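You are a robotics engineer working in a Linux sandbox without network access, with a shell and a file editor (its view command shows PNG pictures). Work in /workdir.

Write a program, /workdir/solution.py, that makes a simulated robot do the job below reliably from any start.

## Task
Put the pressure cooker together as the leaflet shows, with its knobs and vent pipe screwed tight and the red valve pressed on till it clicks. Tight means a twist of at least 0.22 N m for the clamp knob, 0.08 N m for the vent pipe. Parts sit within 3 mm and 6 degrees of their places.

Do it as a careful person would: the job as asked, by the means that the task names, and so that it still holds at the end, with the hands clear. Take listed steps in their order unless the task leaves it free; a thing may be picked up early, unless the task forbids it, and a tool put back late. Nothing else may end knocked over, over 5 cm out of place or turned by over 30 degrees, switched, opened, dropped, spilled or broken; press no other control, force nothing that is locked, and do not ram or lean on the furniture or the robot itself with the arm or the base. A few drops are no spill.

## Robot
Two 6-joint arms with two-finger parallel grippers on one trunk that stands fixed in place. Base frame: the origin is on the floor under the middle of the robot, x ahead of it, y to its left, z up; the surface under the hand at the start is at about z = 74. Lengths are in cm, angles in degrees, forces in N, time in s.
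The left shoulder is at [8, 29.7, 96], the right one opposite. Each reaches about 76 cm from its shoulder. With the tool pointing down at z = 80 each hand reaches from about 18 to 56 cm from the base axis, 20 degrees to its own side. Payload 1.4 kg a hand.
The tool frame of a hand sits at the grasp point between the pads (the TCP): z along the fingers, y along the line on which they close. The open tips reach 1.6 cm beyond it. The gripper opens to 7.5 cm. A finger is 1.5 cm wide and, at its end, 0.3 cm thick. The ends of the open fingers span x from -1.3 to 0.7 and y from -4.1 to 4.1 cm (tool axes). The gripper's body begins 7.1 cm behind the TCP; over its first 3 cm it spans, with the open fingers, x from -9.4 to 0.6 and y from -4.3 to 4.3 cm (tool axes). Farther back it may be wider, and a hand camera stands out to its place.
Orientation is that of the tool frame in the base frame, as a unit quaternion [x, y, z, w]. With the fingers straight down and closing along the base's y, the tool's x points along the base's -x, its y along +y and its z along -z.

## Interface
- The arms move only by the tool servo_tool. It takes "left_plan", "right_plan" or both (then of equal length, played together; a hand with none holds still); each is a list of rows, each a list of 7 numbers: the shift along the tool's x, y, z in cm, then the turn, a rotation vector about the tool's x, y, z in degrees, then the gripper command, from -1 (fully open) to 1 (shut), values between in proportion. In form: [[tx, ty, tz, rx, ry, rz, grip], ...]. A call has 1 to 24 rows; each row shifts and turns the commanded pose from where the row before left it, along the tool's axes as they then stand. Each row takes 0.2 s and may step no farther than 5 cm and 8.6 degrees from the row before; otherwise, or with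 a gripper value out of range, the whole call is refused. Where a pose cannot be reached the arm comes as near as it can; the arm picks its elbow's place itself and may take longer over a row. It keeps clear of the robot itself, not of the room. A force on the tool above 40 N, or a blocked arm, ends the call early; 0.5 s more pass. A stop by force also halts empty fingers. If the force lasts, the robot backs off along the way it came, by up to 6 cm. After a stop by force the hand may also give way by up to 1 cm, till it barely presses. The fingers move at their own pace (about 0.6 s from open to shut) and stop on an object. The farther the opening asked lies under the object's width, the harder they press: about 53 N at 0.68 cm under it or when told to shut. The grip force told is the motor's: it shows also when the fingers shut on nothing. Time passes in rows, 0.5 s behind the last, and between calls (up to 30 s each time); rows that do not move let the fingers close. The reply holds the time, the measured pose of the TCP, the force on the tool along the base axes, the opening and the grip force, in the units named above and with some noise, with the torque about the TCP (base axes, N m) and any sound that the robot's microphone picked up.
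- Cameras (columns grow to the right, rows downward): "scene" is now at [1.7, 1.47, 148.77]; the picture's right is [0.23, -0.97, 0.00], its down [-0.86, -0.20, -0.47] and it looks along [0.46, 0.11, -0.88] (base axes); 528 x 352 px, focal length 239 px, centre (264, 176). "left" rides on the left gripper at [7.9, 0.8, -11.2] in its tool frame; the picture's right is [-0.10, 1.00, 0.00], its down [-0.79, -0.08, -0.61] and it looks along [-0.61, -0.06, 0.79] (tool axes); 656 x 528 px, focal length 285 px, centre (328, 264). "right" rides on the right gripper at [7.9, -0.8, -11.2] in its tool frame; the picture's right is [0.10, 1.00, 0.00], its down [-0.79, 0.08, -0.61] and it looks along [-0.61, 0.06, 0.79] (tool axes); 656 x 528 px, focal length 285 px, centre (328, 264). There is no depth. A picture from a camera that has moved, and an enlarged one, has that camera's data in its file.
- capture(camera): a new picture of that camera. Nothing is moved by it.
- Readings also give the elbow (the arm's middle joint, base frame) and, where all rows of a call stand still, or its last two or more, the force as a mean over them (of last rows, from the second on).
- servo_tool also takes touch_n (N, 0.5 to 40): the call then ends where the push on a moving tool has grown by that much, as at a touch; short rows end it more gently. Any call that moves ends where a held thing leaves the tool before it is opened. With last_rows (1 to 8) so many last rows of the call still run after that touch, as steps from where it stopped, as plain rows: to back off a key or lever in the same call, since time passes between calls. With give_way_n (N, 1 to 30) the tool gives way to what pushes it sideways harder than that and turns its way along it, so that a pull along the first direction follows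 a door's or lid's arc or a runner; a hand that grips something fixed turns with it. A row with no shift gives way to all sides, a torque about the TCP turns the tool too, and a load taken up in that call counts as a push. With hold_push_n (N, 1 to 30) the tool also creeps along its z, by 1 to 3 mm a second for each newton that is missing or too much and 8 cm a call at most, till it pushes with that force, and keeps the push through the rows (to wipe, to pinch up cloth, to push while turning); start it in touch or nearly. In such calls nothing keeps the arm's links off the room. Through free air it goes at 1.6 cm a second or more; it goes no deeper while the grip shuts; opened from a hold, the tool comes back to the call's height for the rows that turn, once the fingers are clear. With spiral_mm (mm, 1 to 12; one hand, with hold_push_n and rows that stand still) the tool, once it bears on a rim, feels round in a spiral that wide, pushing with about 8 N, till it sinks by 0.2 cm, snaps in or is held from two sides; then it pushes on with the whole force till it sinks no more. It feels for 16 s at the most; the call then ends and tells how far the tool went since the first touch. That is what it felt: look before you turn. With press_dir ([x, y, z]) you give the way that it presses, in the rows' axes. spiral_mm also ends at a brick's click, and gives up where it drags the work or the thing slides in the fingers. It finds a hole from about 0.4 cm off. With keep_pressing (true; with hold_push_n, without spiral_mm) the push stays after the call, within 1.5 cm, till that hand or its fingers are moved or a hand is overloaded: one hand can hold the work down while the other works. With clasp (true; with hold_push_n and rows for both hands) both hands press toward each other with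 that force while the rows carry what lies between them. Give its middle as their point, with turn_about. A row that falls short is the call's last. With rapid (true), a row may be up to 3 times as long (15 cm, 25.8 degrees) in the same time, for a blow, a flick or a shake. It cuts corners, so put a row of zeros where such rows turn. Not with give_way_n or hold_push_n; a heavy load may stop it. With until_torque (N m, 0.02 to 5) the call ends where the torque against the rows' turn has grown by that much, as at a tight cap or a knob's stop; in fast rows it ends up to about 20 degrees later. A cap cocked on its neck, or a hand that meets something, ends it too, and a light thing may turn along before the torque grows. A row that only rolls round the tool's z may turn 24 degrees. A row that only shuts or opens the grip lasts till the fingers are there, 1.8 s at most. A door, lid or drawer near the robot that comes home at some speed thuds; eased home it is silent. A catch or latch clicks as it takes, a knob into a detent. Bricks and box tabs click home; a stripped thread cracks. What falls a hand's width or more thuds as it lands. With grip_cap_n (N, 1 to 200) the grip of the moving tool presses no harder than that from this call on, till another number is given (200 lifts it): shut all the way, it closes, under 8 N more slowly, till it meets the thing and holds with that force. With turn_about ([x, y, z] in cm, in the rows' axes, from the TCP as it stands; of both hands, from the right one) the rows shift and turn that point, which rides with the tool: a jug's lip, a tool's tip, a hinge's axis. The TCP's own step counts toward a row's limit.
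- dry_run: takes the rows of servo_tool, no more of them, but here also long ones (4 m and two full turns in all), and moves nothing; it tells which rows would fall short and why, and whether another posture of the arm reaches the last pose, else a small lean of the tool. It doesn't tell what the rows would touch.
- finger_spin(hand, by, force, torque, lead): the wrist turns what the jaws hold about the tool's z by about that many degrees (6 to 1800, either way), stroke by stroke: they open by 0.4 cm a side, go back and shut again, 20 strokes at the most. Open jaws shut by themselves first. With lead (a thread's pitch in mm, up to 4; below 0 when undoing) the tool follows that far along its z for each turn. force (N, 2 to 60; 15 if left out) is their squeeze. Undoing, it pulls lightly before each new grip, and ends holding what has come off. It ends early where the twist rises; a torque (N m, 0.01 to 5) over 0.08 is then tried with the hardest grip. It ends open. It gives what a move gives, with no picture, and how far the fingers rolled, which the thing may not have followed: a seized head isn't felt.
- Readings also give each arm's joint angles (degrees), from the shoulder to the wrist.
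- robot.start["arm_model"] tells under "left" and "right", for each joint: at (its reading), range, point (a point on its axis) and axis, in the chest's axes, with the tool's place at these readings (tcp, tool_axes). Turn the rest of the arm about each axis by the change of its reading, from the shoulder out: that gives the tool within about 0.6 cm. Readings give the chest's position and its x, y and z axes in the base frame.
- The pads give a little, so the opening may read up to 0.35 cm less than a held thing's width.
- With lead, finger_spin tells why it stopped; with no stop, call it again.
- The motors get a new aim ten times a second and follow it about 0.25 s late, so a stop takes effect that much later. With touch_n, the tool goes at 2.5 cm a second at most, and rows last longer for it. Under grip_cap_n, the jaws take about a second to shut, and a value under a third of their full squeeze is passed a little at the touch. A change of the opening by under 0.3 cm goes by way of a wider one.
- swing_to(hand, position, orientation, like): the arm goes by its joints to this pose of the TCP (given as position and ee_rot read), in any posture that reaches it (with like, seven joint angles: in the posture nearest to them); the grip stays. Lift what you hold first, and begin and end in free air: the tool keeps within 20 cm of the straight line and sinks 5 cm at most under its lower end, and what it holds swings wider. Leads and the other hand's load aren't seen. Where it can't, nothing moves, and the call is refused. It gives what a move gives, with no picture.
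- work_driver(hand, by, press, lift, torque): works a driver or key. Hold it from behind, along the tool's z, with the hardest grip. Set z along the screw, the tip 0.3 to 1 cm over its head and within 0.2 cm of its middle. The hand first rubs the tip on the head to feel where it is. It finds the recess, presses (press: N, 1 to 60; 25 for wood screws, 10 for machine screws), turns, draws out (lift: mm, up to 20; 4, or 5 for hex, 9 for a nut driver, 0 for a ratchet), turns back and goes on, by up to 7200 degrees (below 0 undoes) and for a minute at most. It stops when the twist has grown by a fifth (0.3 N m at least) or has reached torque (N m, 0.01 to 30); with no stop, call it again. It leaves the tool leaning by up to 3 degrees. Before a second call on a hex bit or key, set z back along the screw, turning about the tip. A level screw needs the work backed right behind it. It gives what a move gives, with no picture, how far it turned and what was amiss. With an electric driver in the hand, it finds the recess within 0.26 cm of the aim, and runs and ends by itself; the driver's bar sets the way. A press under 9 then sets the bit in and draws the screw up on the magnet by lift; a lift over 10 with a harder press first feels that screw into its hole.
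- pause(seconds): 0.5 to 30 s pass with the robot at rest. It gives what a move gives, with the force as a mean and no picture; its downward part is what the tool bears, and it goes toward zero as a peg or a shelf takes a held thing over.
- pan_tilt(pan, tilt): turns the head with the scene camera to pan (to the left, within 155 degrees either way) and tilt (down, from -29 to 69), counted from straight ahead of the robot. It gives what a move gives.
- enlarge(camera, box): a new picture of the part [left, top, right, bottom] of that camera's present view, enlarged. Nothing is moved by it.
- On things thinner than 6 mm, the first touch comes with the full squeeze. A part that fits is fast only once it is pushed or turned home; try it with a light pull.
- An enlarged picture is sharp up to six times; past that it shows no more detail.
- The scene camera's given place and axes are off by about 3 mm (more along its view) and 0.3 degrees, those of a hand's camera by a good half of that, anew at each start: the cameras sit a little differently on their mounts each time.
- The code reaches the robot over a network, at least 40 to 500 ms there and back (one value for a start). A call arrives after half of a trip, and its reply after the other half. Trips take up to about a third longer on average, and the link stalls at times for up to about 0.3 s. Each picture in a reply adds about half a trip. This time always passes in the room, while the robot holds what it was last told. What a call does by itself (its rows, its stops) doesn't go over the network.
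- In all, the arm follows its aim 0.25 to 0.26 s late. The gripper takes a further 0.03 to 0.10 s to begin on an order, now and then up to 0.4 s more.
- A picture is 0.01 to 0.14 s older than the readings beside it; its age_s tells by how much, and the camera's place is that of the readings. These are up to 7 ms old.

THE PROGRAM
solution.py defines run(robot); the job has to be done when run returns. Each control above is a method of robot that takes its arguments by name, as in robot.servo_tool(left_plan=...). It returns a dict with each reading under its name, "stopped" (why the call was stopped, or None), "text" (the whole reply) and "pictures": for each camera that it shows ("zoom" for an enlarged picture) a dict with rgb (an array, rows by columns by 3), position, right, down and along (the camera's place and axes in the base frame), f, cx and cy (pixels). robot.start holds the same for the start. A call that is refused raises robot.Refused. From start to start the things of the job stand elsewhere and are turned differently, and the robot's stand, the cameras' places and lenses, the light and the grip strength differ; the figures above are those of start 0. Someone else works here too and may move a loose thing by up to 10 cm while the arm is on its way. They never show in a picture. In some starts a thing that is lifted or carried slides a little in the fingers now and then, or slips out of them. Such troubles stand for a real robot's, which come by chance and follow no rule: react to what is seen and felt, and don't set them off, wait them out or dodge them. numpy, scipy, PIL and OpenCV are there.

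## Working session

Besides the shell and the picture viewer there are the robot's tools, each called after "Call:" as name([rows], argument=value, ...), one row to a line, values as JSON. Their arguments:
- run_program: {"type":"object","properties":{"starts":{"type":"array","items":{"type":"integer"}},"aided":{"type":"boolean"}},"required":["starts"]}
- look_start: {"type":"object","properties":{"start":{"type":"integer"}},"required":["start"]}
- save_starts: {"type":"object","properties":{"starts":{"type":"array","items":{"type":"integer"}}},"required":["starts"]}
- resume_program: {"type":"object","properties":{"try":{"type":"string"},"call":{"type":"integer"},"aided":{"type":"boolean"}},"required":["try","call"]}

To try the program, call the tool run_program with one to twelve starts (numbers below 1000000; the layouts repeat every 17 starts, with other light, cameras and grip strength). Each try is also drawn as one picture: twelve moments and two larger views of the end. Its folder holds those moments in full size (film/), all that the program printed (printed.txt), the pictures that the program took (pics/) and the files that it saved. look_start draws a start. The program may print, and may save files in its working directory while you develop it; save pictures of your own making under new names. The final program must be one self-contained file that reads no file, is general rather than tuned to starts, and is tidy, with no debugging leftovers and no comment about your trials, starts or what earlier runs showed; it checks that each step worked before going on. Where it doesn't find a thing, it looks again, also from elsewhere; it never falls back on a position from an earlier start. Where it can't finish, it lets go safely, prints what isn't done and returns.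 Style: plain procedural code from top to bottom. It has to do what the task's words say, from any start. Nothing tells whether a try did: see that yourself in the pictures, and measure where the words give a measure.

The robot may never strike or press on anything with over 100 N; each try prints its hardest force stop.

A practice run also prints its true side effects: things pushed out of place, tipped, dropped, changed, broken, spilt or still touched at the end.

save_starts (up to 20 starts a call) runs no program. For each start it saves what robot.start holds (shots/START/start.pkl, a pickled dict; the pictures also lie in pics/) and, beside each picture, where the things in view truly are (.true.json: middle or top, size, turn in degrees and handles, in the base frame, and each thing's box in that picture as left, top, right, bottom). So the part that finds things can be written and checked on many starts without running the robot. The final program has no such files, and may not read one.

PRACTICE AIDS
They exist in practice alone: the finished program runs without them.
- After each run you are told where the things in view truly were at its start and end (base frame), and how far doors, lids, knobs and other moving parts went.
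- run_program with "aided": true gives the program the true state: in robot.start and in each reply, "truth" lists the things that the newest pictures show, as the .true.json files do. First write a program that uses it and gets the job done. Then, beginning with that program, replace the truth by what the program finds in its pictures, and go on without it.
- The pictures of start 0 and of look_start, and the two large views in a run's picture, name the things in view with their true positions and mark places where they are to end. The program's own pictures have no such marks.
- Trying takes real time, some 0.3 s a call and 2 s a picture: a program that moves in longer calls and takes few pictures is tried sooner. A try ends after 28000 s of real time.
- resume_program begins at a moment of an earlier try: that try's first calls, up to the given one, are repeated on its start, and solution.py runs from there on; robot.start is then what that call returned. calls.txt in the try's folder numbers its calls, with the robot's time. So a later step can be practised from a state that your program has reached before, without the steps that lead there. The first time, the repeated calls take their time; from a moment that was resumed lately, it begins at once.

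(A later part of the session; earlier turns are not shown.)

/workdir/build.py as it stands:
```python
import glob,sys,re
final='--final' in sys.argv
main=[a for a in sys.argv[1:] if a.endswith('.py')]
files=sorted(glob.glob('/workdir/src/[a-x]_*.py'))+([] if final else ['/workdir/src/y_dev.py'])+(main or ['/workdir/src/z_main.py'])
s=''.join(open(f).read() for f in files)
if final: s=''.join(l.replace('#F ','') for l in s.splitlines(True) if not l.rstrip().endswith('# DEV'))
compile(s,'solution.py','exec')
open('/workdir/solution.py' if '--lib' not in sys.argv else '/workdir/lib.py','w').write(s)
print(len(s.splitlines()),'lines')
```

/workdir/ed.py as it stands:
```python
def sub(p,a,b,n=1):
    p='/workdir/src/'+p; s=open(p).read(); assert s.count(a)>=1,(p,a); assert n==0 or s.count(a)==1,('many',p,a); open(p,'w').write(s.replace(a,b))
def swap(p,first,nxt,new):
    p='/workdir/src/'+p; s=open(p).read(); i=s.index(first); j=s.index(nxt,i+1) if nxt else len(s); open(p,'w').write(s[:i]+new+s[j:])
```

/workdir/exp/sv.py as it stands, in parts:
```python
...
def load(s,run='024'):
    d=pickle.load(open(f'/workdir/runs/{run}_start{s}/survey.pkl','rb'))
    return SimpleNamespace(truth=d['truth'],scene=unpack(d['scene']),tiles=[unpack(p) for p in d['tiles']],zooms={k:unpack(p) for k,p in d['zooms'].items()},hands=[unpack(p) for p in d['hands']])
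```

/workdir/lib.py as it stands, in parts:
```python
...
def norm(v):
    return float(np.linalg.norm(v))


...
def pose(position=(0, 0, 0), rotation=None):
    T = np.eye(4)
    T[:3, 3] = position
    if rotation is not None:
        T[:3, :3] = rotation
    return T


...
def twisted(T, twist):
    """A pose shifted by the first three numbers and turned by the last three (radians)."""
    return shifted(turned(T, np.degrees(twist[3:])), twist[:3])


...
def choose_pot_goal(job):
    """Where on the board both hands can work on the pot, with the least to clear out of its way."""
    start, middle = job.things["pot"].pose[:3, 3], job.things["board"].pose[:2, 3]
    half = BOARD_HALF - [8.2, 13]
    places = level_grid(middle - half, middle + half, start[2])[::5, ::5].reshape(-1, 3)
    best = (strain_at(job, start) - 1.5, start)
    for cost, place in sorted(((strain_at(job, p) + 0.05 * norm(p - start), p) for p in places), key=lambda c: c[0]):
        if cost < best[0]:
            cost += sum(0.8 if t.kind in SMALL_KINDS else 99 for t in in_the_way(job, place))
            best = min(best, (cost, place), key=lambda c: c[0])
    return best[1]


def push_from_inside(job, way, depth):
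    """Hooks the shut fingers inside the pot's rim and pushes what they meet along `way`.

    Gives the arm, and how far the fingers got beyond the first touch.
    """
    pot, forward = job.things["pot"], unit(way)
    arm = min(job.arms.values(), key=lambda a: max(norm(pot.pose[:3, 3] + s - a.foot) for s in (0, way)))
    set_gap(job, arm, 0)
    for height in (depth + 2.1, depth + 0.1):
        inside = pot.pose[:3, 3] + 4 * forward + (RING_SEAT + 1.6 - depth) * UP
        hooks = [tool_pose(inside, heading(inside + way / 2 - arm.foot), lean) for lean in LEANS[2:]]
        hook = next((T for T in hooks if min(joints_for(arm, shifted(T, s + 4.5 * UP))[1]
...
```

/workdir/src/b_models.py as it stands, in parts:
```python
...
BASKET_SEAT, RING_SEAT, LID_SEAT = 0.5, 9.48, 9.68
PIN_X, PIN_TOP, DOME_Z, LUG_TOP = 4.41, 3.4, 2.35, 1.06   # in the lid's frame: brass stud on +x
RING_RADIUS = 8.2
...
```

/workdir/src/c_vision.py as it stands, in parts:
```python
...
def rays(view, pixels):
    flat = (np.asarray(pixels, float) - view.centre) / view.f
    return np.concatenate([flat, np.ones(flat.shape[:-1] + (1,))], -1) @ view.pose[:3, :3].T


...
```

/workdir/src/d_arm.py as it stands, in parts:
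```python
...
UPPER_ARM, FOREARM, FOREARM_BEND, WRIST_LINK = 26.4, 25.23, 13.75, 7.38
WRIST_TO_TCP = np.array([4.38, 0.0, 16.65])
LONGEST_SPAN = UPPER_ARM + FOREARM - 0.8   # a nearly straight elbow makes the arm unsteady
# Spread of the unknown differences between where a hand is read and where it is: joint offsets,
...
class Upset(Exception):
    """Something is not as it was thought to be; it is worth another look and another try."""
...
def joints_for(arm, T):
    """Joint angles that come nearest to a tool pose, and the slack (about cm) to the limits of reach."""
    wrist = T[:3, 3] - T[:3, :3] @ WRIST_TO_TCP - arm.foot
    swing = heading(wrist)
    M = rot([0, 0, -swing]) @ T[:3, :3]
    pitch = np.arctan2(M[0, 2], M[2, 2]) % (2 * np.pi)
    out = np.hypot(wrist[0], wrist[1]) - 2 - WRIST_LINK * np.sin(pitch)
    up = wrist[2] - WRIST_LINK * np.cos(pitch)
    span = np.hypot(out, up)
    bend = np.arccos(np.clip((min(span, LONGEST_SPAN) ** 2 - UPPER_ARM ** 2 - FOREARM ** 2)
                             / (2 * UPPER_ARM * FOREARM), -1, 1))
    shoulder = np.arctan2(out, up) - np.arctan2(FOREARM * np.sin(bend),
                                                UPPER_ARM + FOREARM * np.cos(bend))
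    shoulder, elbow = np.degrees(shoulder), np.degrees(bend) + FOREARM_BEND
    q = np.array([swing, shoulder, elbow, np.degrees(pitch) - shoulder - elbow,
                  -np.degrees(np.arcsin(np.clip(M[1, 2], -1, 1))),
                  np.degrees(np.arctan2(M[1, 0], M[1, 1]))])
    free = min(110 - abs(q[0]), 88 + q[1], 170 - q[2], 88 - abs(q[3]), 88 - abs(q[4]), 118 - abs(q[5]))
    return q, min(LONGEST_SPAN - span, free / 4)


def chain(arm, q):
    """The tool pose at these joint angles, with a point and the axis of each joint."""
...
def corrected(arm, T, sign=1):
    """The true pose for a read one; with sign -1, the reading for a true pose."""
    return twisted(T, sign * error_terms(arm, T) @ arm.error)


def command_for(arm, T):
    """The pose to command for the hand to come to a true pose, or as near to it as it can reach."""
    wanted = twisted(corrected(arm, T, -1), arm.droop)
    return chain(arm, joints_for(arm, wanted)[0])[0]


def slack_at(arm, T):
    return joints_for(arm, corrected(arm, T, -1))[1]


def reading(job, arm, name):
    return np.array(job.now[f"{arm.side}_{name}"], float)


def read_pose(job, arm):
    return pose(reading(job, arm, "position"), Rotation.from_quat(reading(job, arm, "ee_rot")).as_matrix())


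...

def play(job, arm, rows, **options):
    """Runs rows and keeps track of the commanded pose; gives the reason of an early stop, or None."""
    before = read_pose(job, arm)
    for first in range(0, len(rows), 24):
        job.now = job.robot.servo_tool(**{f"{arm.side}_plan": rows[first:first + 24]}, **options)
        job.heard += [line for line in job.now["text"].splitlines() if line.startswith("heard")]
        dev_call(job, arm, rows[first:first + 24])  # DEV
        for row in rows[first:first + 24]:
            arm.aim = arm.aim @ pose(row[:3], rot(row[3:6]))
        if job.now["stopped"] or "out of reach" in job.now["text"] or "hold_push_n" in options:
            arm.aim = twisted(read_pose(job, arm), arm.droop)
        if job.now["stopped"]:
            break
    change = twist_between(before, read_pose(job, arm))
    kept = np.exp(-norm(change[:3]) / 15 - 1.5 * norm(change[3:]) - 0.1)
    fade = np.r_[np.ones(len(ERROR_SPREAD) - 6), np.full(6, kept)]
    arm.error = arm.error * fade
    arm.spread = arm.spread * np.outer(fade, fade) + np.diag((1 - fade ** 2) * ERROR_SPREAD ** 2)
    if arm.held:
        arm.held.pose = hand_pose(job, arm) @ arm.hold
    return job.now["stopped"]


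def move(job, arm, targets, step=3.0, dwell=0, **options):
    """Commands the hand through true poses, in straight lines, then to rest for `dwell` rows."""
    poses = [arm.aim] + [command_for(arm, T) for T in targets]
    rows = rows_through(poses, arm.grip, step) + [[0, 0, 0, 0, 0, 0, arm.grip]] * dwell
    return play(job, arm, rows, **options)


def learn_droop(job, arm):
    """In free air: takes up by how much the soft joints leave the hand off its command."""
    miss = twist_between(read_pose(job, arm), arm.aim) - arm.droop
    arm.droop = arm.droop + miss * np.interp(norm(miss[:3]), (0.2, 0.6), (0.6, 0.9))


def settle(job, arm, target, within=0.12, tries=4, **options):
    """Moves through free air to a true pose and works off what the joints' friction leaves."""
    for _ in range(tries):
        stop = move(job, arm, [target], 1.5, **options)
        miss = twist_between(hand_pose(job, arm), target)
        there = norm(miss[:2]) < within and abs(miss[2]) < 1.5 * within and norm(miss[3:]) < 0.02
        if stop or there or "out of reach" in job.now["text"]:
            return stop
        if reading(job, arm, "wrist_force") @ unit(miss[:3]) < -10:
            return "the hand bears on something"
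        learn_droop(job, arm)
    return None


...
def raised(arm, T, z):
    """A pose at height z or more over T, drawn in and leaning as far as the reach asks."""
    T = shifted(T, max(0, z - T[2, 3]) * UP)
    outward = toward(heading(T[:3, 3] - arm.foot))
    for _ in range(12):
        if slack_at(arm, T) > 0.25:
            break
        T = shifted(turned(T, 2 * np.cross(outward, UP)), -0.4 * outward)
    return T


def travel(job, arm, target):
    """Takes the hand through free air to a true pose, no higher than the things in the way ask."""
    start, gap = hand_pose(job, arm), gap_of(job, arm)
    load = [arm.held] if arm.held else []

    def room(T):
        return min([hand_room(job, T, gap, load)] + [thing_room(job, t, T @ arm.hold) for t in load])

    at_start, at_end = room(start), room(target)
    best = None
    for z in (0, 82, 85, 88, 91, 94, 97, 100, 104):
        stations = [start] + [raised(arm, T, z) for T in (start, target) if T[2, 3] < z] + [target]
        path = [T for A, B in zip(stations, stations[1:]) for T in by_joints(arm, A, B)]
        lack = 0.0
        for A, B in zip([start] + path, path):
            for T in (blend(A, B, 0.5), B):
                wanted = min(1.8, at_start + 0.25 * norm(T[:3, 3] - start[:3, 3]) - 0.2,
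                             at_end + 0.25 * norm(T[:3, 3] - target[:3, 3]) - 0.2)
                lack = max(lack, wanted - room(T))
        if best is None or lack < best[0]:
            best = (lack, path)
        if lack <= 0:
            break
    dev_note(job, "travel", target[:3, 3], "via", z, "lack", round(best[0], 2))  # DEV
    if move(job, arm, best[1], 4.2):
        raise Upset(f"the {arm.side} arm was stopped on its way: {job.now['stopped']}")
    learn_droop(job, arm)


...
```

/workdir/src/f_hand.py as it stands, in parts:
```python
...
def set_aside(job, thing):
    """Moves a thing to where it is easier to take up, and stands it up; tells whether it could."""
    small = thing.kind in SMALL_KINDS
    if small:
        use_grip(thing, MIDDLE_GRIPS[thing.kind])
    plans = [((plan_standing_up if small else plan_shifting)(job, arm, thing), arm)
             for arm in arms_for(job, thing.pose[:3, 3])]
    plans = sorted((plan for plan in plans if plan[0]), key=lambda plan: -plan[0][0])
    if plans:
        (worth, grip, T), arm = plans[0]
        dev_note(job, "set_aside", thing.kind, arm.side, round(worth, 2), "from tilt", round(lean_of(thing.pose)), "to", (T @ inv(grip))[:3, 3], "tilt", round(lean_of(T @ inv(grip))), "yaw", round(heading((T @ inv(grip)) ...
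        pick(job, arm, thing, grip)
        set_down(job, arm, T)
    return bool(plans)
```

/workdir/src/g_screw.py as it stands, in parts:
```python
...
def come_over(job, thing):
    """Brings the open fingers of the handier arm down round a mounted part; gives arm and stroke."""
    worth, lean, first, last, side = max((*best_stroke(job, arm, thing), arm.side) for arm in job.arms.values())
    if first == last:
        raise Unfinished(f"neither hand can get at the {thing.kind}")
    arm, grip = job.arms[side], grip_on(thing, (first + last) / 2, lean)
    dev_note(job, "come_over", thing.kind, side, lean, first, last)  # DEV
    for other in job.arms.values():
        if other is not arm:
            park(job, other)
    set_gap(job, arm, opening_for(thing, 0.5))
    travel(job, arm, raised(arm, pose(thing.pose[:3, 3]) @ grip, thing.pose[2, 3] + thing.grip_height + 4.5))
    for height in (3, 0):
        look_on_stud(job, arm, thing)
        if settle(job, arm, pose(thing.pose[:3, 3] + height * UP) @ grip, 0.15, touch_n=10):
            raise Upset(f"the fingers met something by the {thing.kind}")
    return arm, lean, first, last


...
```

```bash
cd /workdir; cat src/c_vision.py; python3 -m pyflakes --version 2>&1; python3 build.py --final && python3 - <<'EOF'
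import ast,re,collections
s=open('/workdir/solution.py').read(); t=ast.parse(s)
names=[n.name for n in t.body if isinstance(n,(ast.FunctionDef,ast.ClassDef))]
for n in t.body:
    if isinstance(n,ast.Assign):
        for x in ast.walk(n.targets[0]):
            if isinstance(x,ast.Name): names.append(x.id)
use=collections.Counter(x.id for x in ast.walk(t) if isinstance(x,ast.Name) and isinstance(x.ctx,ast.Load))
print('unused',[n for n in names if not use[n]])
for f in ast.walk(t):
    if isinstance(f,ast.FunctionDef):
        loads={x.id for x in ast.walk(f) if isinstance(x,ast.Name) and isinstance(x.ctx,ast.Load)}
        st={x.id for x in ast.walk(f) if isinstance(x,ast.Name) and isinstance(x.ctx,ast.Store)}|{a.arg for a in f.args.args}
        u=[x for x in st-loads if x!='_']
        if u: print(f.name,u)
print('long lines',sum(len(l)>120 for l in s.splitlines()), max(map(len,s.splitlines())))
EOF
```

```text
# ---------------------------------------------------------------- pictures and edge fitting

def make_view(picture):
    """A picture with its camera's pose (x right, y down, z along the view)."""
    axes = np.array([picture["right"], picture["down"], picture["along"]], float).T
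    rgb = np.ascontiguousarray(picture["rgb"])
    return SimpleNamespace(
        rgb=rgb, pose=pose(picture["position"], Rotation.from_matrix(axes).as_matrix()),
        f=float(picture["f"]), centre=np.array([picture["cx"], picture["cy"]], float),
        size=np.array(rgb.shape[1::-1]), hidden=np.zeros(rgb.shape[:2], np.uint8), fine=False,
        smooth=cv2.GaussianBlur(rgb.astype(np.float32) + 12, (0, 0), 0.8))


def project(view, points):
    local = apply(inv(view.pose), points)
    return view.centre + view.f * local[..., :2] / np.maximum(local[..., 2:], 0.05)


def rays(view, pixels):
    flat = (np.asarray(pixels, float) - view.centre) / view.f
    return np.concatenate([flat, np.ones(flat.shape[:-1] + (1,))], -1) @ view.pose[:3, :3].T


def on_level(view, pixels, z):
    eye, way = view.pose[:3, 3], rays(view, pixels)
    return eye + way * (z - eye[2]) / np.minimum(way[..., 2:], -1e-3)


def sample(image, pixels):
    """Interpolated values at an array (rows, columns, 2) of picture points."""
    at = (pixels - 0.5).astype(np.float32)
    return cv2.remap(image, at[..., 0], at[..., 1], cv2.INTER_LINEAR,
                     borderMode=cv2.BORDER_REPLICATE)


def in_sight(view, points):
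    pixels = project(view, points)
    inside = np.all((pixels > 3) & (pixels < view.size - 3), axis=-1)
    column, row = np.moveaxis(np.clip(pixels, 0, view.size - 1).astype(int), -1, 0)
    return inside & (view.hidden[row, column] == 0)


def line_points(a, b, spacing):
    count = int(np.clip(norm(b - a) / spacing, 2, 200))
    return a + (np.arange(count)[:, None] + 0.5) / count * (b - a), np.tile((b - a) / count, (count, 1))


def outline(shape, eye, spacing):
    """A shape's edges and contours as seen from `eye`, in its frame: points, and steps between."""
    pieces = []
    for x, y, radius, z in shape.circles:
        count = int(np.clip(6.3 * radius / spacing, 16, 200))
        a = np.arange(count) * 2 * np.pi / count
        pieces.append((np.c_[x + radius * np.cos(a), y + radius * np.sin(a), 0 * a + z],
                       np.c_[-np.sin(a), np.cos(a), 0 * a] * 2 * np.pi * radius / count))
    for x, y, radius, low, high in shape.walls:
        away = np.hypot(eye[0] - x, eye[1] - y)
        if away > radius * 1.05:
            for side in SIDES:
                angle = heading(eye - [x, y, 0]) + side * np.degrees(np.arccos(radius / away))
                foot = np.array([x, y, 0]) + radius * toward(angle)
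                pieces.append(line_points(foot + low * UP, foot + high * UP, spacing))
    for a, b in shape.lines:
        pieces.append(line_points(np.array(a, float), np.array(b, float), spacing))
    for middle, half, rounding in shape.blocks:
        for k, first, second in np.ndindex(3, 2, 2):
            signs = np.roll([0, 2 * first - 1, 2 * second - 1], k)
            centre, way = middle + signs * (half - rounding), np.eye(3)[k]
            if np.prod((signs * (eye - centre))[signs != 0]) < 0:
                out = unit(np.cross(way, eye - centre))
                centre = centre + rounding * out * np.sign(out @ signs)
                reach = way * (half[k] - rounding)
                pieces.append(line_points(centre - reach, centre + reach, spacing))
    return np.vstack([p[0] for p in pieces]), np.vstack([p[1] for p in pieces])


def covered(shape, points, eye):
    """Which points (in the shape's frame) the shape hides from `eye`."""
    way = eye - points
    start = 0.12 / np.linalg.norm(way, axis=1)[:, None]
    x, y, r0, z0, r1, z1 = shape.cones.T
    px, py, pz = points[:, :1] - x, points[:, 1:2] - y, points[:, 2:]
    dx, dy, dz = way[:, :1], way[:, 1:2], way[:, 2:]
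    slope = (r1 - r0) / (z1 - z0)
    radius, growth = r0 + slope * (pz - z0) - 0.015, slope * dz
    a = dx * dx + dy * dy - growth * growth + 1e-12
    b = px * dx + py * dy - radius * growth
    root = b * b - a * (px * px + py * py - radius * radius)
    hit = np.zeros(len(points), bool)
    for sign in (-1, 1):
        t = (-b + sign * np.sqrt(np.maximum(root, 0))) / a
        part = (pz + t * dz - z0) / (z1 - z0)
        hit |= ((root > 0) & (t > start) & (t < 1) & (part >= 0) & (part <= 1)).any(1)
    for middle, half, rounding in shape.blocks + shape.plates:
        ends = [(middle + s * (half - 0.02 - 0.4 * rounding) - points) / (way + 1e-12) for s in (-1, 1)]
        enter, leave = np.minimum(*ends).max(1), np.maximum(*ends).min(1)
        hit |= (enter < leave) & (leave > start[:, 0]) & (enter < 1)
    return hit


def visible_edges(view, thing, things, pixels_apart=5.0):
    """The points and directions, in the room, of the thing's edges that the view shows."""
    eye = view.pose[:3, 3]
    spacing = 0.6 * pixels_apart * max(norm(thing.pose[:3, 3] - eye), 10) / view.f
    points, steps = outline(thing.shape, apply(inv(thing.pose), eye), spacing)
    points, steps = apply(thing.pose, points), steps @ thing.pose[:3, :3].T
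    lengths = np.linalg.norm(project(view, points + steps) - project(view, points), axis=1)
    marks = np.floor(np.cumsum(np.minimum(lengths / pixels_apart, 1)))
    keep = (np.diff(marks, prepend=0) > 0) & in_sight(view, points)
    points, ways, keep = points[keep], unit(steps[keep]), keep[keep]
    sight = unit(points - eye)
    for other in things:
        offset = other.pose[:3, 3] - eye
        near = keep & (offset @ offset - (sight @ offset) ** 2 < other.shape.size ** 2)
        if near.any() and other.kind != "board":
            back = inv(other.pose)
            keep[near] = ~covered(other.shape, apply(back, points[near]), apply(back, eye))
    return points[keep], ways[keep]


def tinted(kind, colours):
    """From 0 to 1: how far these colours may be those of a thing of that kind."""
    weights, least = TINTS[kind]
    return np.clip((np.log(colours) @ np.float32(weights) - least) / 0.12 + 0.5, 0, 1)


def edge_candidates(view, thing, points, ways, reach):
    """Looks across each model edge; gives its normal, and the offsets and strengths of edges.

    For a coloured thing only edges with its colour on its own side count, and for a steel one none
    that border on the red ring.
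    """
    pixels = project(view, points)
    along = unit(project(view, points + 0.01 * ways) - pixels)
    normal = np.c_[-along[:, 1], along[:, 0]]
    core = apply(inv(thing.pose), points) * [1, 1, 0]
    core = apply(thing.pose, unit(core) * RING_RADIUS * (thing.kind == "ring") + thing.shape.middle)
    inward = project(view, points + 0.01 * (core - points)) - pixels
    normal *= np.where((normal * inward).sum(1) < 0, -1, 1)[:, None]
    step = 0.5 if reach < 8 else 1.0
    offsets = np.arange(-int(reach / step) - 2, int(reach / step) + 5) * step
    line = pixels[:, None] + offsets[None, :, None] * normal[:, None]
    profile = sum(sample(view.smooth, line + k * along[:, None]) for k in (-1.5, 0, 1.5)) / 3
    slope = np.linalg.norm(profile[:, 2:-2] - profile[:, :-4], axis=2) / (2 * step)
    before, here, after = slope[:, :-2], slope[:, 1:-1], slope[:, 2:]
    peak = (here >= before) & (here > after)
    bend = np.where(peak, before - 2 * here + after, -1e9)
    strength = peak * np.clip((here / profile[:, 2:-4].mean(2) - 0.03) / 0.12, 0, 1)
    inner, outer = profile[:, 6:] if step < 1 else profile[:, 4:-2], profile[:, :-6]
    if thing.kind in TINTS:
        strength = strength * tinted(thing.kind, inner)
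    elif thing.kind in ("pot", "lid", "basket"):
        strength = strength * (1 - np.maximum(tinted("ring", inner), tinted("ring", outer)))
    return normal, offsets[2:-4] + 0.5 * step * (before - after) / bend, strength


def freedom(members, shift, turn, axes=None, about=None):
    """Lets views and things move together, with these spreads along and about the axes."""
    axes = np.eye(3) if axes is None else axes[:3, :3]
    basis = np.zeros((6, 6))
    basis[:3, :3], basis[3:, 3:] = axes * np.asarray(shift), axes * np.radians(turn)
    about = members[0].pose[:3, 3] if about is None else about
    return SimpleNamespace(members=members, basis=basis, about=np.array(about, float))


def edge_term(view, thing, things, freedoms, spread):
    """The edge candidates of a thing in a view, and how the freedoms move its edges there."""
    points, ways = visible_edges(view, thing, things, max(5.0, spread))
    if len(points) == 0:
        return thing, np.zeros((0, 6 * len(freedoms))), np.zeros((0, 1)), np.zeros((0, 1))
    normal, offset, strength = edge_candidates(view, thing, points, ways, max(3, 2.3 * spread))
    local = apply(inv(view.pose), points)
    pull = np.c_[normal, -(normal * local[:, :2]).sum(1) / local[:, 2]]
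    pull = (pull * view.f / local[:, 2:]) @ view.pose[:3, :3].T
    jacobian = np.zeros((len(points), 6 * len(freedoms)))
    for k, f in enumerate(freedoms):
        sign = any(m is thing for m in f.members) - any(m is view for m in f.members)
        if sign:
            jacobian[:, 6 * k:6 * k + 6] = sign * np.c_[pull, np.cross(points - f.about, pull)] @ f.basis
    return thing, jacobian, offset, strength


def displace(freedoms, amounts):
    for f, amount in zip(freedoms, amounts.reshape(-1, 6)):
        twist = f.basis @ amount
        for member in f.members:
            member.pose = shifted(turned(member.pose, np.degrees(twist[3:]), f.about), twist[:3])
        f.about = f.about + twist[:3]


def fit_edges(views, things, freedoms, blur, others=(), start=None):
    """Moves things and views within their freedoms till the models' edges meet the pictures'.

    `blur` lists how far (pixels) each round looks.  Each thing gets `score`, the share of its
    visible edges that the pictures bear out, and `seen`, their number.  Gives the fit's merit
    and the covariance left in the freedoms.
    """
    size = 6 * len(freedoms)
    total = np.zeros(size) if start is None else start.copy()
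    displace(freedoms, total)
    for spread in blur:
        terms = []
        for view in views:
            if spread < 4 or not view.fine:
                terms += [edge_term(view, thing, [*things, *others], freedoms, spread) for thing in things]
        step = np.zeros(size)
        for _ in range(6):
            stiffness, force = np.eye(size), -(total + step)
            for thing in things:
                thing.score, thing.seen = 0.0, 0
            for thing, jacobian, offset, strength in terms:
                miss = offset - (jacobian @ step)[:, None]
                weight = strength * np.exp(-0.5 * (miss / spread) ** 2)
                support = weight.sum(1)
                trust = support / (support + 0.15)
                gain = trust * 0.4 / spread ** 2
                stiffness += jacobian.T @ (jacobian * gain[:, None])
                force += jacobian.T @ (gain * (weight * miss).sum(1) / (support + 1e-9))
                thing.score += trust.sum()
                thing.seen += len(trust)
            step += np.linalg.solve(stiffness, force)
        total += step
        displace(freedoms, step)
    for thing in things:
        thing.score /= max(thing.seen, 1)
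    return sum(t.score * t.seen for t in things) - 0.5 * total @ total, inv(stiffness)
python3.13: No module named pyflakes
2009 lines
unused ['on_level', 'PIN_TOP']
set_aside ['worth']
come_over ['worth']
long lines 0 120
```

```bash
cd /workdir && python3 - <<'EOF'
from ed import *
import re
s=open('src/c_vision.py').read()
a=s.index('def rays'); b=s.index('def sample')
print('rays used:', sum(open('src/'+f).read().count('rays(') for f in ['c_vision.py','d_arm.py','e_look.py','e_search.py','f_hand.py','g_screw.py','h_steps.py','y_dev.py']))
open('src/c_vision.py','w').write(s[:a]+s[b:])
sub('b_models.py','PIN_X, PIN_TOP, DOME_Z, LUG_TOP = 4.41, 3.4, 2.35, 1.06','PIN_X, DOME_Z, LUG_TOP = 4.41, 2.35, 1.06')
sub('f_hand.py','(worth, grip, T), arm = plans[0]','(_, grip, T), arm = plans[0]')
sub('f_hand.py','round(worth, 2)','round(plans[0][0][0], 2)')
sub('g_screw.py','worth, lean, first, last, side = max','_, lean, first, last, side = max')
EOF
for d in runs/030*; do echo "== $d"; grep -B1 "^Trying again" $d/printed.txt | grep -v "^--" | cut -c1-110 | paste - - | cut -c1-16,90-230; grep "SURVEY" $d/printed.txt | awk '{print $2, $5}' | uniq -f1 | tr '\n' ' '; echo; done
```

```text
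rays used: 2
== runs/030_start171
[76 132s] look F:0.20/305(0.74) ring:	Trying again: the basket is not where it was.
8s] pot:55.2,-13.0,75.2y-0 47s] pot:55.1,-12.8,75.2y-0 124s] pot:45.3,0.5,75.2y-2 207s] pot:45.4,0.5,75.2y-3 265s] pot:45.3,0.5,75.3y-3 315s] pot:45.3,0.5,75.3y-2 370s] pot:45.3,0.5,75.3y-3 419s] pot:45.3,0.6,75.3y-3 472s] pot:45.3,0.5,75.3y-2 1003s] pot:46.1,1.5,75.3y-12 1054s] pot:46.0,1.5,75.3y-11 1216s] pot:46.1,1.6,75.3y-14 1266s] pot:46.1,1.5,75.3y-14 
== runs/030_start172
8s] pot:55.1,1.7,75.2y-0 37s] pot:55.1,1.7,75.2y0 65s] pot:48.2,3.5,75.2y-2 112s] pot:48.2,3.4,75.2y-2 169s] pot:48.2,3.5,75.2y-2 267s] pot:48.2,3.5,75.3y-2 307s] pot:48.1,3.5,75.3y-2 814s] pot:49.1,4.9,75.3y-10 856s] pot:49.1,4.8,75.3y-11 1018s] pot:49.1,4.7,75.3y-11 1051s] pot:49.1,4.8,75.3y-12 1093s] pot:49.2,4.7,75.3y-11 
== runs/030_start173
9s] pot:58.5,5.0,75.2y0 39s] pot:58.6,5.0,75.2y0 69s] pot:48.7,5.9,75.2y-0 284s] pot:48.7,5.8,75.2y-0 329s] pot:48.7,5.9,75.3y-1 376s] pot:48.7,5.8,75.3y-1 909s] pot:48.8,6.7,75.3y-11 952s] pot:49.0,6.6,75.3y-12 1100s] pot:49.1,6.5,75.3y-12 1136s] pot:48.9,6.6,75.3y-12 1179s] pot:49.0,6.5,75.3y-12 
== runs/030_start175
[143 209s] look .41/380(1.88) basket:	Trying again: the ring or the pot is not where it should be.
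9s] pot:54.5,1.8,75.2y-0 41s] pot:54.6,1.8,75.2y0 77s] pot:54.6,1.9,75.2y-0 107s] pot:47.9,5.8,75.2y0 168s] pot:47.9,5.8,75.2y1 239s] pot:47.7,8.5,75.2y-3 990s] pot:48.6,9.5,75.3y-9 1036s] pot:48.8,9.4,75.3y-11 1195s] pot:48.8,9.3,75.3y-11 1240s] pot:48.8,9.4,75.3y-11 
== runs/030_start177
[522 843s] look .17/292(1.60) lid:0.2	Trying again: the knob is not to be seen in its place.
[565 915s] look .03/24(0.99) lid:0.14	Trying again: the knob is not to be seen in its place.
[656 1086s] look0.24/444(1.48) knob:0	Trying again: the knob is not to be seen in its place.
[684 1132s] look/241(1.43) lid:0.42/4	Trying again: the knob is not to be seen in its place.
9s] pot:61.5,-5.8,75.2y0 40s] pot:61.7,-5.8,75.2y0 77s] pot:61.2,-5.6,75.2y0 149s] pot:51.9,2.4,75.2y-3 321s] pot:51.9,2.3,75.2y-3 364s] pot:51.9,2.4,75.2y-3 428s] pot:51.9,2.3,75.2y-2 859s] pot:52.7,3.1,75.3y-7 934s] pot:54.3,3.1,75.3y-22 1107s] pot:52.8,5.4,75.2y-44 1156s] pot:54.4,3.9,75.2y-60 1274s] pot:55.4,3.7,75.2y-71 1537s] pot:55.4,3.8,75.2y-71 1616s] pot:55.3,3.7,75.3y-71 
== runs/030_start178
9s] pot:55.4,1.2,75.2y-1 37s] pot:55.4,1.2,75.2y-0 66s] pot:45.9,3.3,75.2y-0 356s] pot:45.9,3.4,75.2y-1 872s] pot:46.0,4.1,75.2y-10 912s] pot:46.1,4.2,75.2y-12 1056s] pot:46.1,4.3,75.3y-13 1102s] pot:46.1,4.2,75.3y-13 
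== runs/030_start180
10s] pot:54.7,1.8,75.2y-0 47s] pot:54.8,1.7,75.2y-0 82s] pot:45.9,3.7,75.2y-0 918s] pot:46.3,4.5,75.2y-10 968s] pot:46.3,4.4,75.3y-10 1223s] pot:46.3,4.5,75.3y-12 
== runs/030_start181
[38 56s] call 12d in row 8 (left hand	Trying again: the left arm was stopped on its way: stopped in row 8 (left hand): the held thing left the tool;
[729 1160s] callpped in row 9 (left h	Trying again: the left arm was stopped on its way: stopped in row 9 (left hand): the held thing left the tool;
[751 1190s] callstopped in row 8 (lef	Trying again: the left arm was stopped on its way: stopped in row 8 (left hand): the held thing left the tool;
7s] pot:48.0,8.9,75.2y-0 34s] pot:48.1,8.9,75.2y-0 68s] pot:48.1,8.7,75.2y0 110s] pot:48.1,8.9,75.2y-0 226s] pot:48.0,8.9,75.2y-0 322s] pot:48.0,8.8,75.2y-1 369s] pot:48.0,8.9,75.2y-0 871s] pot:48.9,10.2,75.3y-10 1102s] pot:48.9,10.0,75.3y-10 1167s] pot:48.8,10.0,75.3y-9 1198s] pot:48.8,10.1,75.3y-9 1260s] pot:48.9,10.2,75.3y-10 
== runs/030_start182
8s] pot:56.7,8.2,75.2y-1 40s] pot:56.6,8.2,75.2y-1 76s] pot:56.7,8.1,75.2y-1 105s] pot:47.5,9.1,75.2y-1 160s] pot:47.6,9.1,75.2y-1 263s] pot:47.5,9.2,75.2y-1 315s] pot:47.6,9.1,75.2y-1 360s] pot:47.5,9.1,75.2y-1 414s] pot:47.5,9.1,75.3y-1 938s] pot:48.1,9.8,75.3y-11 1160s] pot:48.2,9.7,75.3y-11 1214s] pot:48.1,9.8,75.3y-11 
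== runs/030_start183
[579 1164s] calld in row 8 (left hand	Trying again: the left arm was stopped on its way: stopped in row 8 (left hand): the held thing left the tool;
[601 1200s] callstopped in row 14 (le	Trying again: the left arm was stopped on its way: stopped in row 14 (left hand): the held thing left the tool
[787 1515s] callstopped in row 2 (lef	Trying again: the fingers met something by the valve.
10s] pot:58.4,5.5,75.2y0 130s] pot:48.3,6.4,75.2y-1 230s] pot:48.3,6.5,75.2y-1 293s] pot:48.3,6.4,75.2y-1 358s] pot:48.8,6.4,75.2y-1 421s] pot:48.1,6.3,75.2y-1 481s] pot:48.1,6.5,75.2y-2 540s] pot:48.1,6.4,75.2y-2 1138s] pot:49.0,6.8,75.2y-16 1312s] pot:48.9,6.8,75.3y-16 1495s] pot:49.0,6.9,75.3y-20 1522s] pot:49.0,6.9,75.3y-19 1579s] pot:48.9,6.8,75.3y-20 1654s] pot:49.1,6.9,75.3y-20 
== runs/030_start184
[59 86s] look FA0.86/82 lid:0.79/192 	Trying again: the valve is not where it was.
8s] pot:62.3,1.5,75.2y0 37s] pot:62.3,1.6,75.2y0 72s] pot:62.3,1.6,75.2y-0 136s] pot:62.2,1.7,75.2y-0 164s] pot:52.7,4.2,75.2y-0 299s] pot:52.8,4.2,75.2y-0 373s] pot:52.8,4.2,75.2y0 419s] pot:52.8,4.2,75.2y-0 461s] pot:52.7,4.2,75.2y-0 506s] pot:52.7,4.1,75.2y0 1046s] pot:53.0,4.6,75.3y-14 1258s] pot:53.0,4.5,75.3y-14 1305s] pot:53.0,4.6,75.3y-14 
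== runs/030_start186
[174 242s] look .80/103 lid:0.66/86 k	Trying again: the knob is not where it was.
8s] pot:62.2,1.8,75.2y-0 66s] pot:52.8,4.7,75.2y-0 184s] pot:52.7,4.7,75.3y-1 233s] pot:52.8,4.7,75.3y-0 304s] pot:52.7,4.7,75.3y-0 345s] pot:52.7,4.7,75.3y0 862s] pot:52.8,5.1,75.4y-11 915s] pot:52.9,5.1,75.4y-12 1086s] pot:52.9,4.9,75.3y-12 1125s] pot:52.9,5.1,75.3y-12 
```

```bash
cd /workdir && awk '$2+0>=160 && $2+0<=245' runs/030_start175/printed.txt | cut -c1-190 | head -40; ls runs/030_start175; echo; awk '$2+0>=112 && $2+0<=133' runs/030_start171/printed.txt | cut -c1-190 | tail -8;  echo; awk '$2+0>=70 && $2+0<=87' runs/030_start184/printed.txt | cut -c1-190 | tail -8; echo; awk '$2+0>=230 && $2+0<=243' runs/030_start186/printed.txt | cut -c1-190 | tail -8
```

```text
[114 161s] travel [ 11.99 -55.02 101.  ] via 0 lack 0.0
[119 168s] SURVEY board:52.6,-0.1,75.2 pot:47.9,5.8,75.2y1 ring:60.4,-32.3,75.9 lid:59.1,30.4,75.3y-0 left knob:34.6,28.2,74.2/11 right knob:37.8,42.1,75.2 vent pipe:33.3,36.4,74.0 valve:37.
[119 168s] === CHECKPOINT 119
[119 168s] pot [47.88  5.75 75.22] goal [47.88  5.75 75.22]
[119 168s] plan ring right 0.92 0.26 lean 20.0 yaw -22 to -14 best there 0.26
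[120 172s] travel [ 56.9  -39.75  82.42] via 0 lack 0.0
[122 176s] look OK 2 hand [ 0.14  0.28 -0.04] [ 0.29  0.02 -0.01] board:0.81/64 ring:0.83/416(0.21) pot
[124 178s] look OK 2 hand [-0.02 -0.02  0.01] [-0.02 -0.02 -0.02] board:0.83/57 ring:0.81/381 pot
[126 182s] call 1 [ 56.76 -39.61  77.59] F [-0.2  0.2  7.6] T [-0.02  0.07  0.  ] gap 2.16  
[127 182s] look OK 2 hand [-0.03 -0.08  0.08] [-0.02 -0.04 -0.06] board:0.84/60 ring:0.79/322 pot
[128 183s] call 1 [ 56.72 -39.64  77.64] F [-1.6  0.5  9.2] T [-0.11  0.04 -0.02] gap 2.16  
[129 184s] call 1 [ 56.73 -39.59  77.6 ] F [-4.1  1.1  9.4] T [-0.1   0.09 -0.03] gap 2.16  
[129 184s]   TRUTH ring [60.5, -32.4, 76.4] yaw -90.0 tilt 0 | mine [ 60.37 -32.12  76.27] -90.0 0.6
[130 185s] call 1 [ 56.55 -40.04  77.6 ] F [-2.1 -1.6 10.3] T [0.08 0.1  0.01] gap 0.67  
[131 186s] picked ring gap 0.67
[132 186s] look OK 2 hand [-0.02 -0.03 -0.02] [ 0.03  0.04 -0.07] board:0.87/72 ring:0.79/305(0.20) pot
[132 186s] hold [-3.52 -7.43  1.91] lean 19.8
[132 186s] travel [45.43 -2.09 88.71] via 100 lack 0.0
[133 190s] call 20 [ 55.78 -33.38  99.81] F [-1.1 -0.5 -0.3] T [0.   0.01 0.  ] gap 0.67  [' out of reach,ow 8 (row 8: joint 4 at its end (1 is at the shoulder); short by 1.2 cm and 0.0 degr
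[135 190s] look OK 2 hand [ 0.11 -0.06 -0.02] [0.38 0.18 0.05] board:0.87/278 pot:0.84/243 basket:0.87/80 ring:0.80/471(0.13) pot (47.88, 5.75, 0.5)
[135 190s] line_up ring 1.1 miss [ 11.5  -31.63  12.4 ] [ 0.49 -4.52 -0.  ]
[137 207s] call 2 [44.45 -2.05 87.5 ] F [-2.5 -6.5 -1.6] T [-0.1   0.01 -0.12] gap 0.67  
[141 209s] look FAIL 12 hand [ 0.12 -0.19  0.  ] [-0.48  0.06 -0.37] board:0.83/144 pot:0.34/407 basket:0.29/233 ring:0.81/496(0.36) pot (47.88, 5.75, 0.5)
[143 209s] look FAIL 12 hand [ 0.08 -0.2  -0.07] [-0.53 -0.07 -0.49] board:0.84/139 pot:0.41/380(1.88) basket:0.45/245(1.87) ring:0.81/495(0.41) pot (48.52, 7.52, -1.9)
[144 225s] travel [ 56.73 -39.59  80.09] via 94 lack 0.0
[148 235s] travel [ 11.99 -55.02 101.  ] via 0 lack 0.0
[153 239s] SURVEY board:52.6,-0.1,75.2 pot:47.7,8.5,75.2y-3 ring:60.2,-31.8,76.2 lid:59.1,30.4,75.3y-0 left knob:34.6,28.2,74.2/11 right knob:37.8,42.1,75.2 vent pipe:33.3,36.4,74.0 valve:37
[153 239s] === CHECKPOINT 153
[153 239s] pot [47.73  8.52 75.2 ] goal [47.73  8.52 75.2 ]
[153 239s] plan ring right 0.88 0.24 lean 25.0 yaw 0 to -10 best there 0.26
calls.txt
cp_119.pkl
cp_153.pkl
cp_193.pkl
cp_232.pkl
cp_26.pkl
cp_267.pkl
cp_301.pkl
cp_53.pkl
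cp_556.pkl
cp_593.pkl
cp_677.pkl
cp_71.pkl
cp_717.pkl
film
film.png
looks
pics
printed.txt
solution.py

[66 112s]   TRUTH pot [45.2, 0.7, 81.5] yaw -92.0 tilt 0 | mine [45.32  0.54 81.5 ] -92.5 0.0
[68 116s] travel [ 11.99 -54.99 101.  ] via 0 lack 0.0
[73 124s] SURVEY board:53.1,-14.8,75.2 pot:45.3,0.5,75.2y-2 basket:43.8,-34.7,75.5 ring:59.9,-46.4,76.8 lid:59.3,15.6,75.8y-0 left knob:35.2,17.9,74.2/11 right knob:47.7,30.3,74.2/11 vent pi
[73 124s] === CHECKPOINT 73
[73 124s] pot [45.32  0.54 75.23] goal [45.32  0.54 75.23]
[73 124s] plan basket right 0.96 0.93 lean 20.0 yaw -8 to 35 best there 0.93
[74 129s] travel [ 43.39 -34.58  88.07] via 0 lack 0.0
[76 132s] look FAIL 12 hand [-0.19  0.08  0.2 ] [ 0.25 -0.02 -0.14] board:0.85/114 basket:0.20/305(0.74) ring:0.74/163(0.37) pot

[55 72s] SURVEY board:60.3,-0.4,75.2 pot:62.3,1.6,75.2y-0 basket:47.7,-22.9,75.0 ring:67.8,-32.4,76.1 lid:66.7,30.1,75.3y-0 left knob:43.2,38.5,75.2 right knob:47.4,30.7,75.2 vent pipe:52.4,
[55 72s] === CHECKPOINT 55
[55 72s] pot [62.25  1.58 75.2 ] goal [51.89  4.58 75.2 ]
[55 72s] set_aside valve left 0.98 from tilt 1 to [51.29 37.58 75.2 ] tilt 0 yaw 30 tool [ -2.12 -10.59 -22.44] [ 0.65 -9.99  7.48]
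[56 81s] travel [44.96 13.83 82.25] via 0 lack 0.0
[59 86s] look FAIL 12 hand [ 0.05  0.02 -0.01] [ 0.24 -0.19 -0.05] board:0.81/110 basket:0.86/82 lid:0.79/192 valve:0.00/287 weight:0.77/123 pot (62.25, 1.58, -0.2)

[170 233s] SURVEY board:60.2,-0.2,75.2 pot:52.8,4.7,75.3y-0 left knob:49.8,30.9,75.2 right knob:46.1,38.5,75.2 vent pipe:41.7,16.4,74.0 valve:40.9,24.5,74.0 weight:44.5,20.8,75.2
[170 233s] === CHECKPOINT 170
[170 233s] plan left knob left 0.96 0.51 lean 20.0 yaw 0 to -68 best there 0.52
[171 238s] travel [49.46 30.86 82.83] via 0 lack 0.0
[174 242s] look FAIL 12 hand [ 0.12 -0.03  0.05] [-0.36 -0.14 -0.06] board:0.82/127 pot:0.80/103 lid:0.66/86 knob:0.02/304(0.17) knob:0.83/94 vent:0.86/9 weight:0.84/113 pot (52.8, 4.71, -0.
```

```bash
cd /workdir && python3 - <<'EOF'
import pickle
s=pickle.load(open('shots/0/start.pkl','rb')); print(s['arm_model']['left']['range'], s['arm_model']['right']['range'])
EOF
grep -h "out of reach" runs/030*/printed.txt | cut -c1-260 | sed 's/F \[.*gap//' | head -40; sed -n 133,138p runs/030_start175/calls.txt | cut -c1-400; grep -h "travel" runs/030*/printed.txt | awk '$NF>0.3' | cut -c1-80
```

```text
[[-148.0, 173.0], [-88.0, 118.0], [0.0, 0.0], [2.0, 175.0], [-88.0, 88.0], [2.0, 178.0], [-118.0, 118.0]] [[-148.0, 173.0], [-88.0, 118.0], [0.0, 0.0], [2.0, 175.0], [-88.0, 88.0], [2.0, 178.0], [-118.0, 118.0]]
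[519 993s] call 1 [44.15 -8.73 88.89]  4.46  [" out of reach,ow 1 (row 1: the arm can't take that pose from this posture; short by 0.0 cm and 3.0 degre"]
[508 868s] call 1 [50.57 16.5  88.8 ]  4.48  ["out of reach, w 1 (row 1: the arm can't take that pose from this posture; short by 0.0 cm and 4.0 degree"]
[526 900s] call 1 [46.87 -3.72 88.64]  4.46  [" out of reach,ow 1 (row 1: the arm can't take that pose from this posture; short by 0.0 cm and 4.0 degre"]
[133 190s] call 20 [ 55.78 -33.38  99.81]  0.67  [' out of reach,ow 8 (row 8: joint 4 at its end (1 is at the shoulder); short by 1.2 cm and 0.0 degrees)']
[493 873s] call 1 [49.6  19.44 91.4 ]  4.49  ['out of reach, w 1 (row 1: joint 4 at its end (1 is at the shoulder); short by 0.6 cm and 1.0 degrees)']
[519 843s] call 2 [56.26 12.11 92.54]  4.47  ['out of reach, w 2 (row 2: joint 4 at its end (1 is at the shoulder); short by 0.8 cm and 1.0 degrees)']
[687 1147s] call 24 [ 49.38 -28.12  96.91]  4.56  [' out of reach,ow 8 (row 8: joint 4 at its end (1 is at the shoulder); short by 2.3 cm and 5.0 degrees)']
[688 1148s] call 2 [ 49.8  -28.85  96.84]  4.56  [' out of reach,ow 1 (row 1: joint 4 at its end (1 is at the shoulder); short by 1.2 cm and 4.0 degrees)']
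[42 66s] call 6 [ 14.31  54.7  104.76]  1.01  ['out of reach, w 5 (row 5: joint 4 at its end (1 is at the shoulder); short by 2.2 cm and 5.0 degrees)']
133 189.5 s servo_tool
134 189.8 s capture
135 190.1 s enlarge
136 205.8 s servo_tool
137 207.1 s servo_tool
138 208.2 s servo_tool
[144 232s] travel [45.14  0.69 94.14] via 104 lack 1.23
[111 154s] travel [48.3   6.11 94.37] via 104 lack 1.26
[106 144s] travel [45.66  3.45 94.35] via 104 lack 1.1
[123 181s] travel [47.33  9.22 95.03] via 104 lack 1.33
[170 244s] travel [52.41  4.38 94.28] via 104 lack 1.18
```

```bash
cd /workdir && cat > /tmp/e2.py <<'EOF'
from ed import *
d='d_arm.py'
sub(d,'''LONGEST_SPAN = UPPER_ARM''','''JOINT_RANGES = np.array([(-110, 110), (-88, 118), (2, 170), (-88, 88), (-88, 88), (-118, 118)])
LONGEST_SPAN = UPPER_ARM''')
sub(d,'''    free = min(110 - abs(q[0]), 88 + q[1], 170 - q[2], 88 - abs(q[3]), 88 - abs(q[4]), 118 - abs(q[5]))
''','''    free = min((q - JOINT_RANGES[:, 0]).min(), (JOINT_RANGES[:, 1] - q).min())
''')
swap(d,'def command_for','def reading','''def with_droop(arm, T):
    return twisted(corrected(arm, T, -1), arm.droop)


def command_for(arm, T):
    """The pose to command for the hand to come to a true pose, or as near to it as it can reach."""
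    q = joints_for(arm, with_droop(arm, T))[0]
    return chain(arm, np.clip(q, *(JOINT_RANGES + [0.5, -0.5]).T))[0]


''')
sub(d,'if slack_at(arm, T) > 0.25:','if joints_for(arm, with_droop(arm, T))[1] > 0.25:')
sub(d,'''        if job.now["stopped"] or "out of reach" in job.now["text"] or "hold_push_n" in options:
            arm.aim = twisted(read_pose(job, arm), arm.droop)
        if job.now["stopped"]:
            break
''','''        if job.now["stopped"] or fell_short(job):
            arm.aim = twisted(read_pose(job, arm), arm.droop)
            break
''')
sub(d,'''def play(job''','''def fell_short(job):
    return "out of reach" in job.now["text"]


def play(job''')
sub(d,'''if stop or there or "out of reach" in job.now["text"]:''','''if stop or there or fell_short(job):''')
sub(d,'''def travel(job, arm, target):
    """Takes the hand through free air to a true pose, no higher than the things in the way ask."""
''','''def way_to(job, arm, target):
    """Poses that lead the hand to a true pose, no higher than the things in the way ask."""
''')
sub(d,'''    if move(job, arm, best[1], 4.2):
        raise Upset(f"the {arm.side} arm was stopped on its way: {job.now['stopped']}")
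    learn_droop(job, arm)
''','''    return best[1]


def travel(job, arm, target):
    """Takes the hand through free air to a true pose."""
    for _ in range(3):
        if move(job, arm, way_to(job, arm, target), 4.2):
            raise Upset(f"the {arm.side} arm was {job.now['stopped'].split(';')[0]}")
        there = norm((arm.aim - command_for(arm, target))[:3, 3]) < 2
        learn_droop(job, arm)
        if there:
            return
    raise Upset(f"the {arm.side} arm does not get where it should")
''')
EOF
PYTHONPATH=. python3 /tmp/e2.py; grep -n "hold_push_n" src/[a-h]_*.py; python3 build.py --lib; (timeout 500 python3 exp/t_plan.py 7 5 11 > /tmp/p1.txt 2>&1 & timeout 500 python3 exp/t_plan.py 9 15 0 > /tmp/p2.txt 2>&1; wait); cat /tmp/p1.txt /tmp/p2.txt | cut -c1-130 | grep -v "plan \|come_over"; python3 build.py
```

```text
2158 lines
LAYOUT 7
   set_aside knob left 1.0 from tilt 0 to [47.1 26.5 75.2] tilt 0 yaw 7 tool [ -1.96 -14.91 -14.91] [ -0.98 -14.98  -7.46]
   set_aside vent left 0.98 from tilt 0 to [49.1 32.5 75.2] tilt 0 yaw 23 tool [ -1.96  -9.87 -22.44] [  0. -10.   0.]
   drawn [62.1 -5.5 75.2] -> [51.3  3.5 75.2]
The cooker is assembled.
   calls 430 cpu 58 robot s 798
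LAYOUT 5
   set_aside weight left 1.0 from tilt 0 to [45.  29.6 75.2] tilt 0 yaw 15 tool [ -1.96 -14.91 -14.91] [  0. -15.   0.]
   drawn [55.   1.6 75.2] -> [47.2  6.6 75.2]
The cooker is assembled.
   calls 399 cpu 59 robot s 752
LAYOUT 11
   set_aside knob left -1.1 from tilt 180 to [32.   -3.1  77.15] tilt 100 yaw -155 tool [-35.67  21.69 113.14] [-20.59 -41.74 -49.
   set_aside knob right 0.86 from tilt 90 to [32.8  -4.6  75.23] tilt 10 yaw -135 tool [ 16.02  32.49 -50.81] [ 17.65 -42.62  42.6
   set_aside vent right 0.79 from tilt 0 to [33.  -4.4 75.2] tilt 0 yaw -90 tool [  0.    0.  172.5] [ 0.   0.  82.5]
   set_aside valve left 0.65 from tilt 0 to [33.  -4.4 75.2] tilt 0 yaw -60 tool [0.  0.  7.5] [  0.    0.  -52.5]
The cooker is assembled.
   calls 443 cpu 85 robot s 820
LAYOUT 9
   set_aside weight left 1.0 from tilt 0 to [46.  39.6 75.2] tilt 0 yaw 45 tool [ -3.93 -14.65 -29.83] [  1.96 -14.91  14.91]
   drawn [55.   1.6 75.2] -> [47.2  6.6 75.2]
The cooker is assembled.
   calls 400 cpu 62 robot s 757
LAYOUT 15
   drawn [51.5  5.1 75.2] -> [46.7  6.1 75.2]
The cooker is assembled.
   calls 373 cpu 49 robot s 728
LAYOUT 0
   drawn [51.5  5.1 75.2] -> [46.7  6.1 75.2]
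   set_aside vent left 0.98 from tilt 0 to [36.5 25.1 75.2] tilt 0 yaw -15 tool [ 0.65 -9.99  7.48] [-0.65 -9.99 -7.48]
   set_aside weight left 0.86 from tilt 90 to [36.28 25.23 75.22] tilt 10 yaw 150 tool [-32.72  23.96 103.77] [-11.78 -43.95 -28.4
The cooker is assembled.
   calls 401 cpu 62 robot s 762
2158 lines
```

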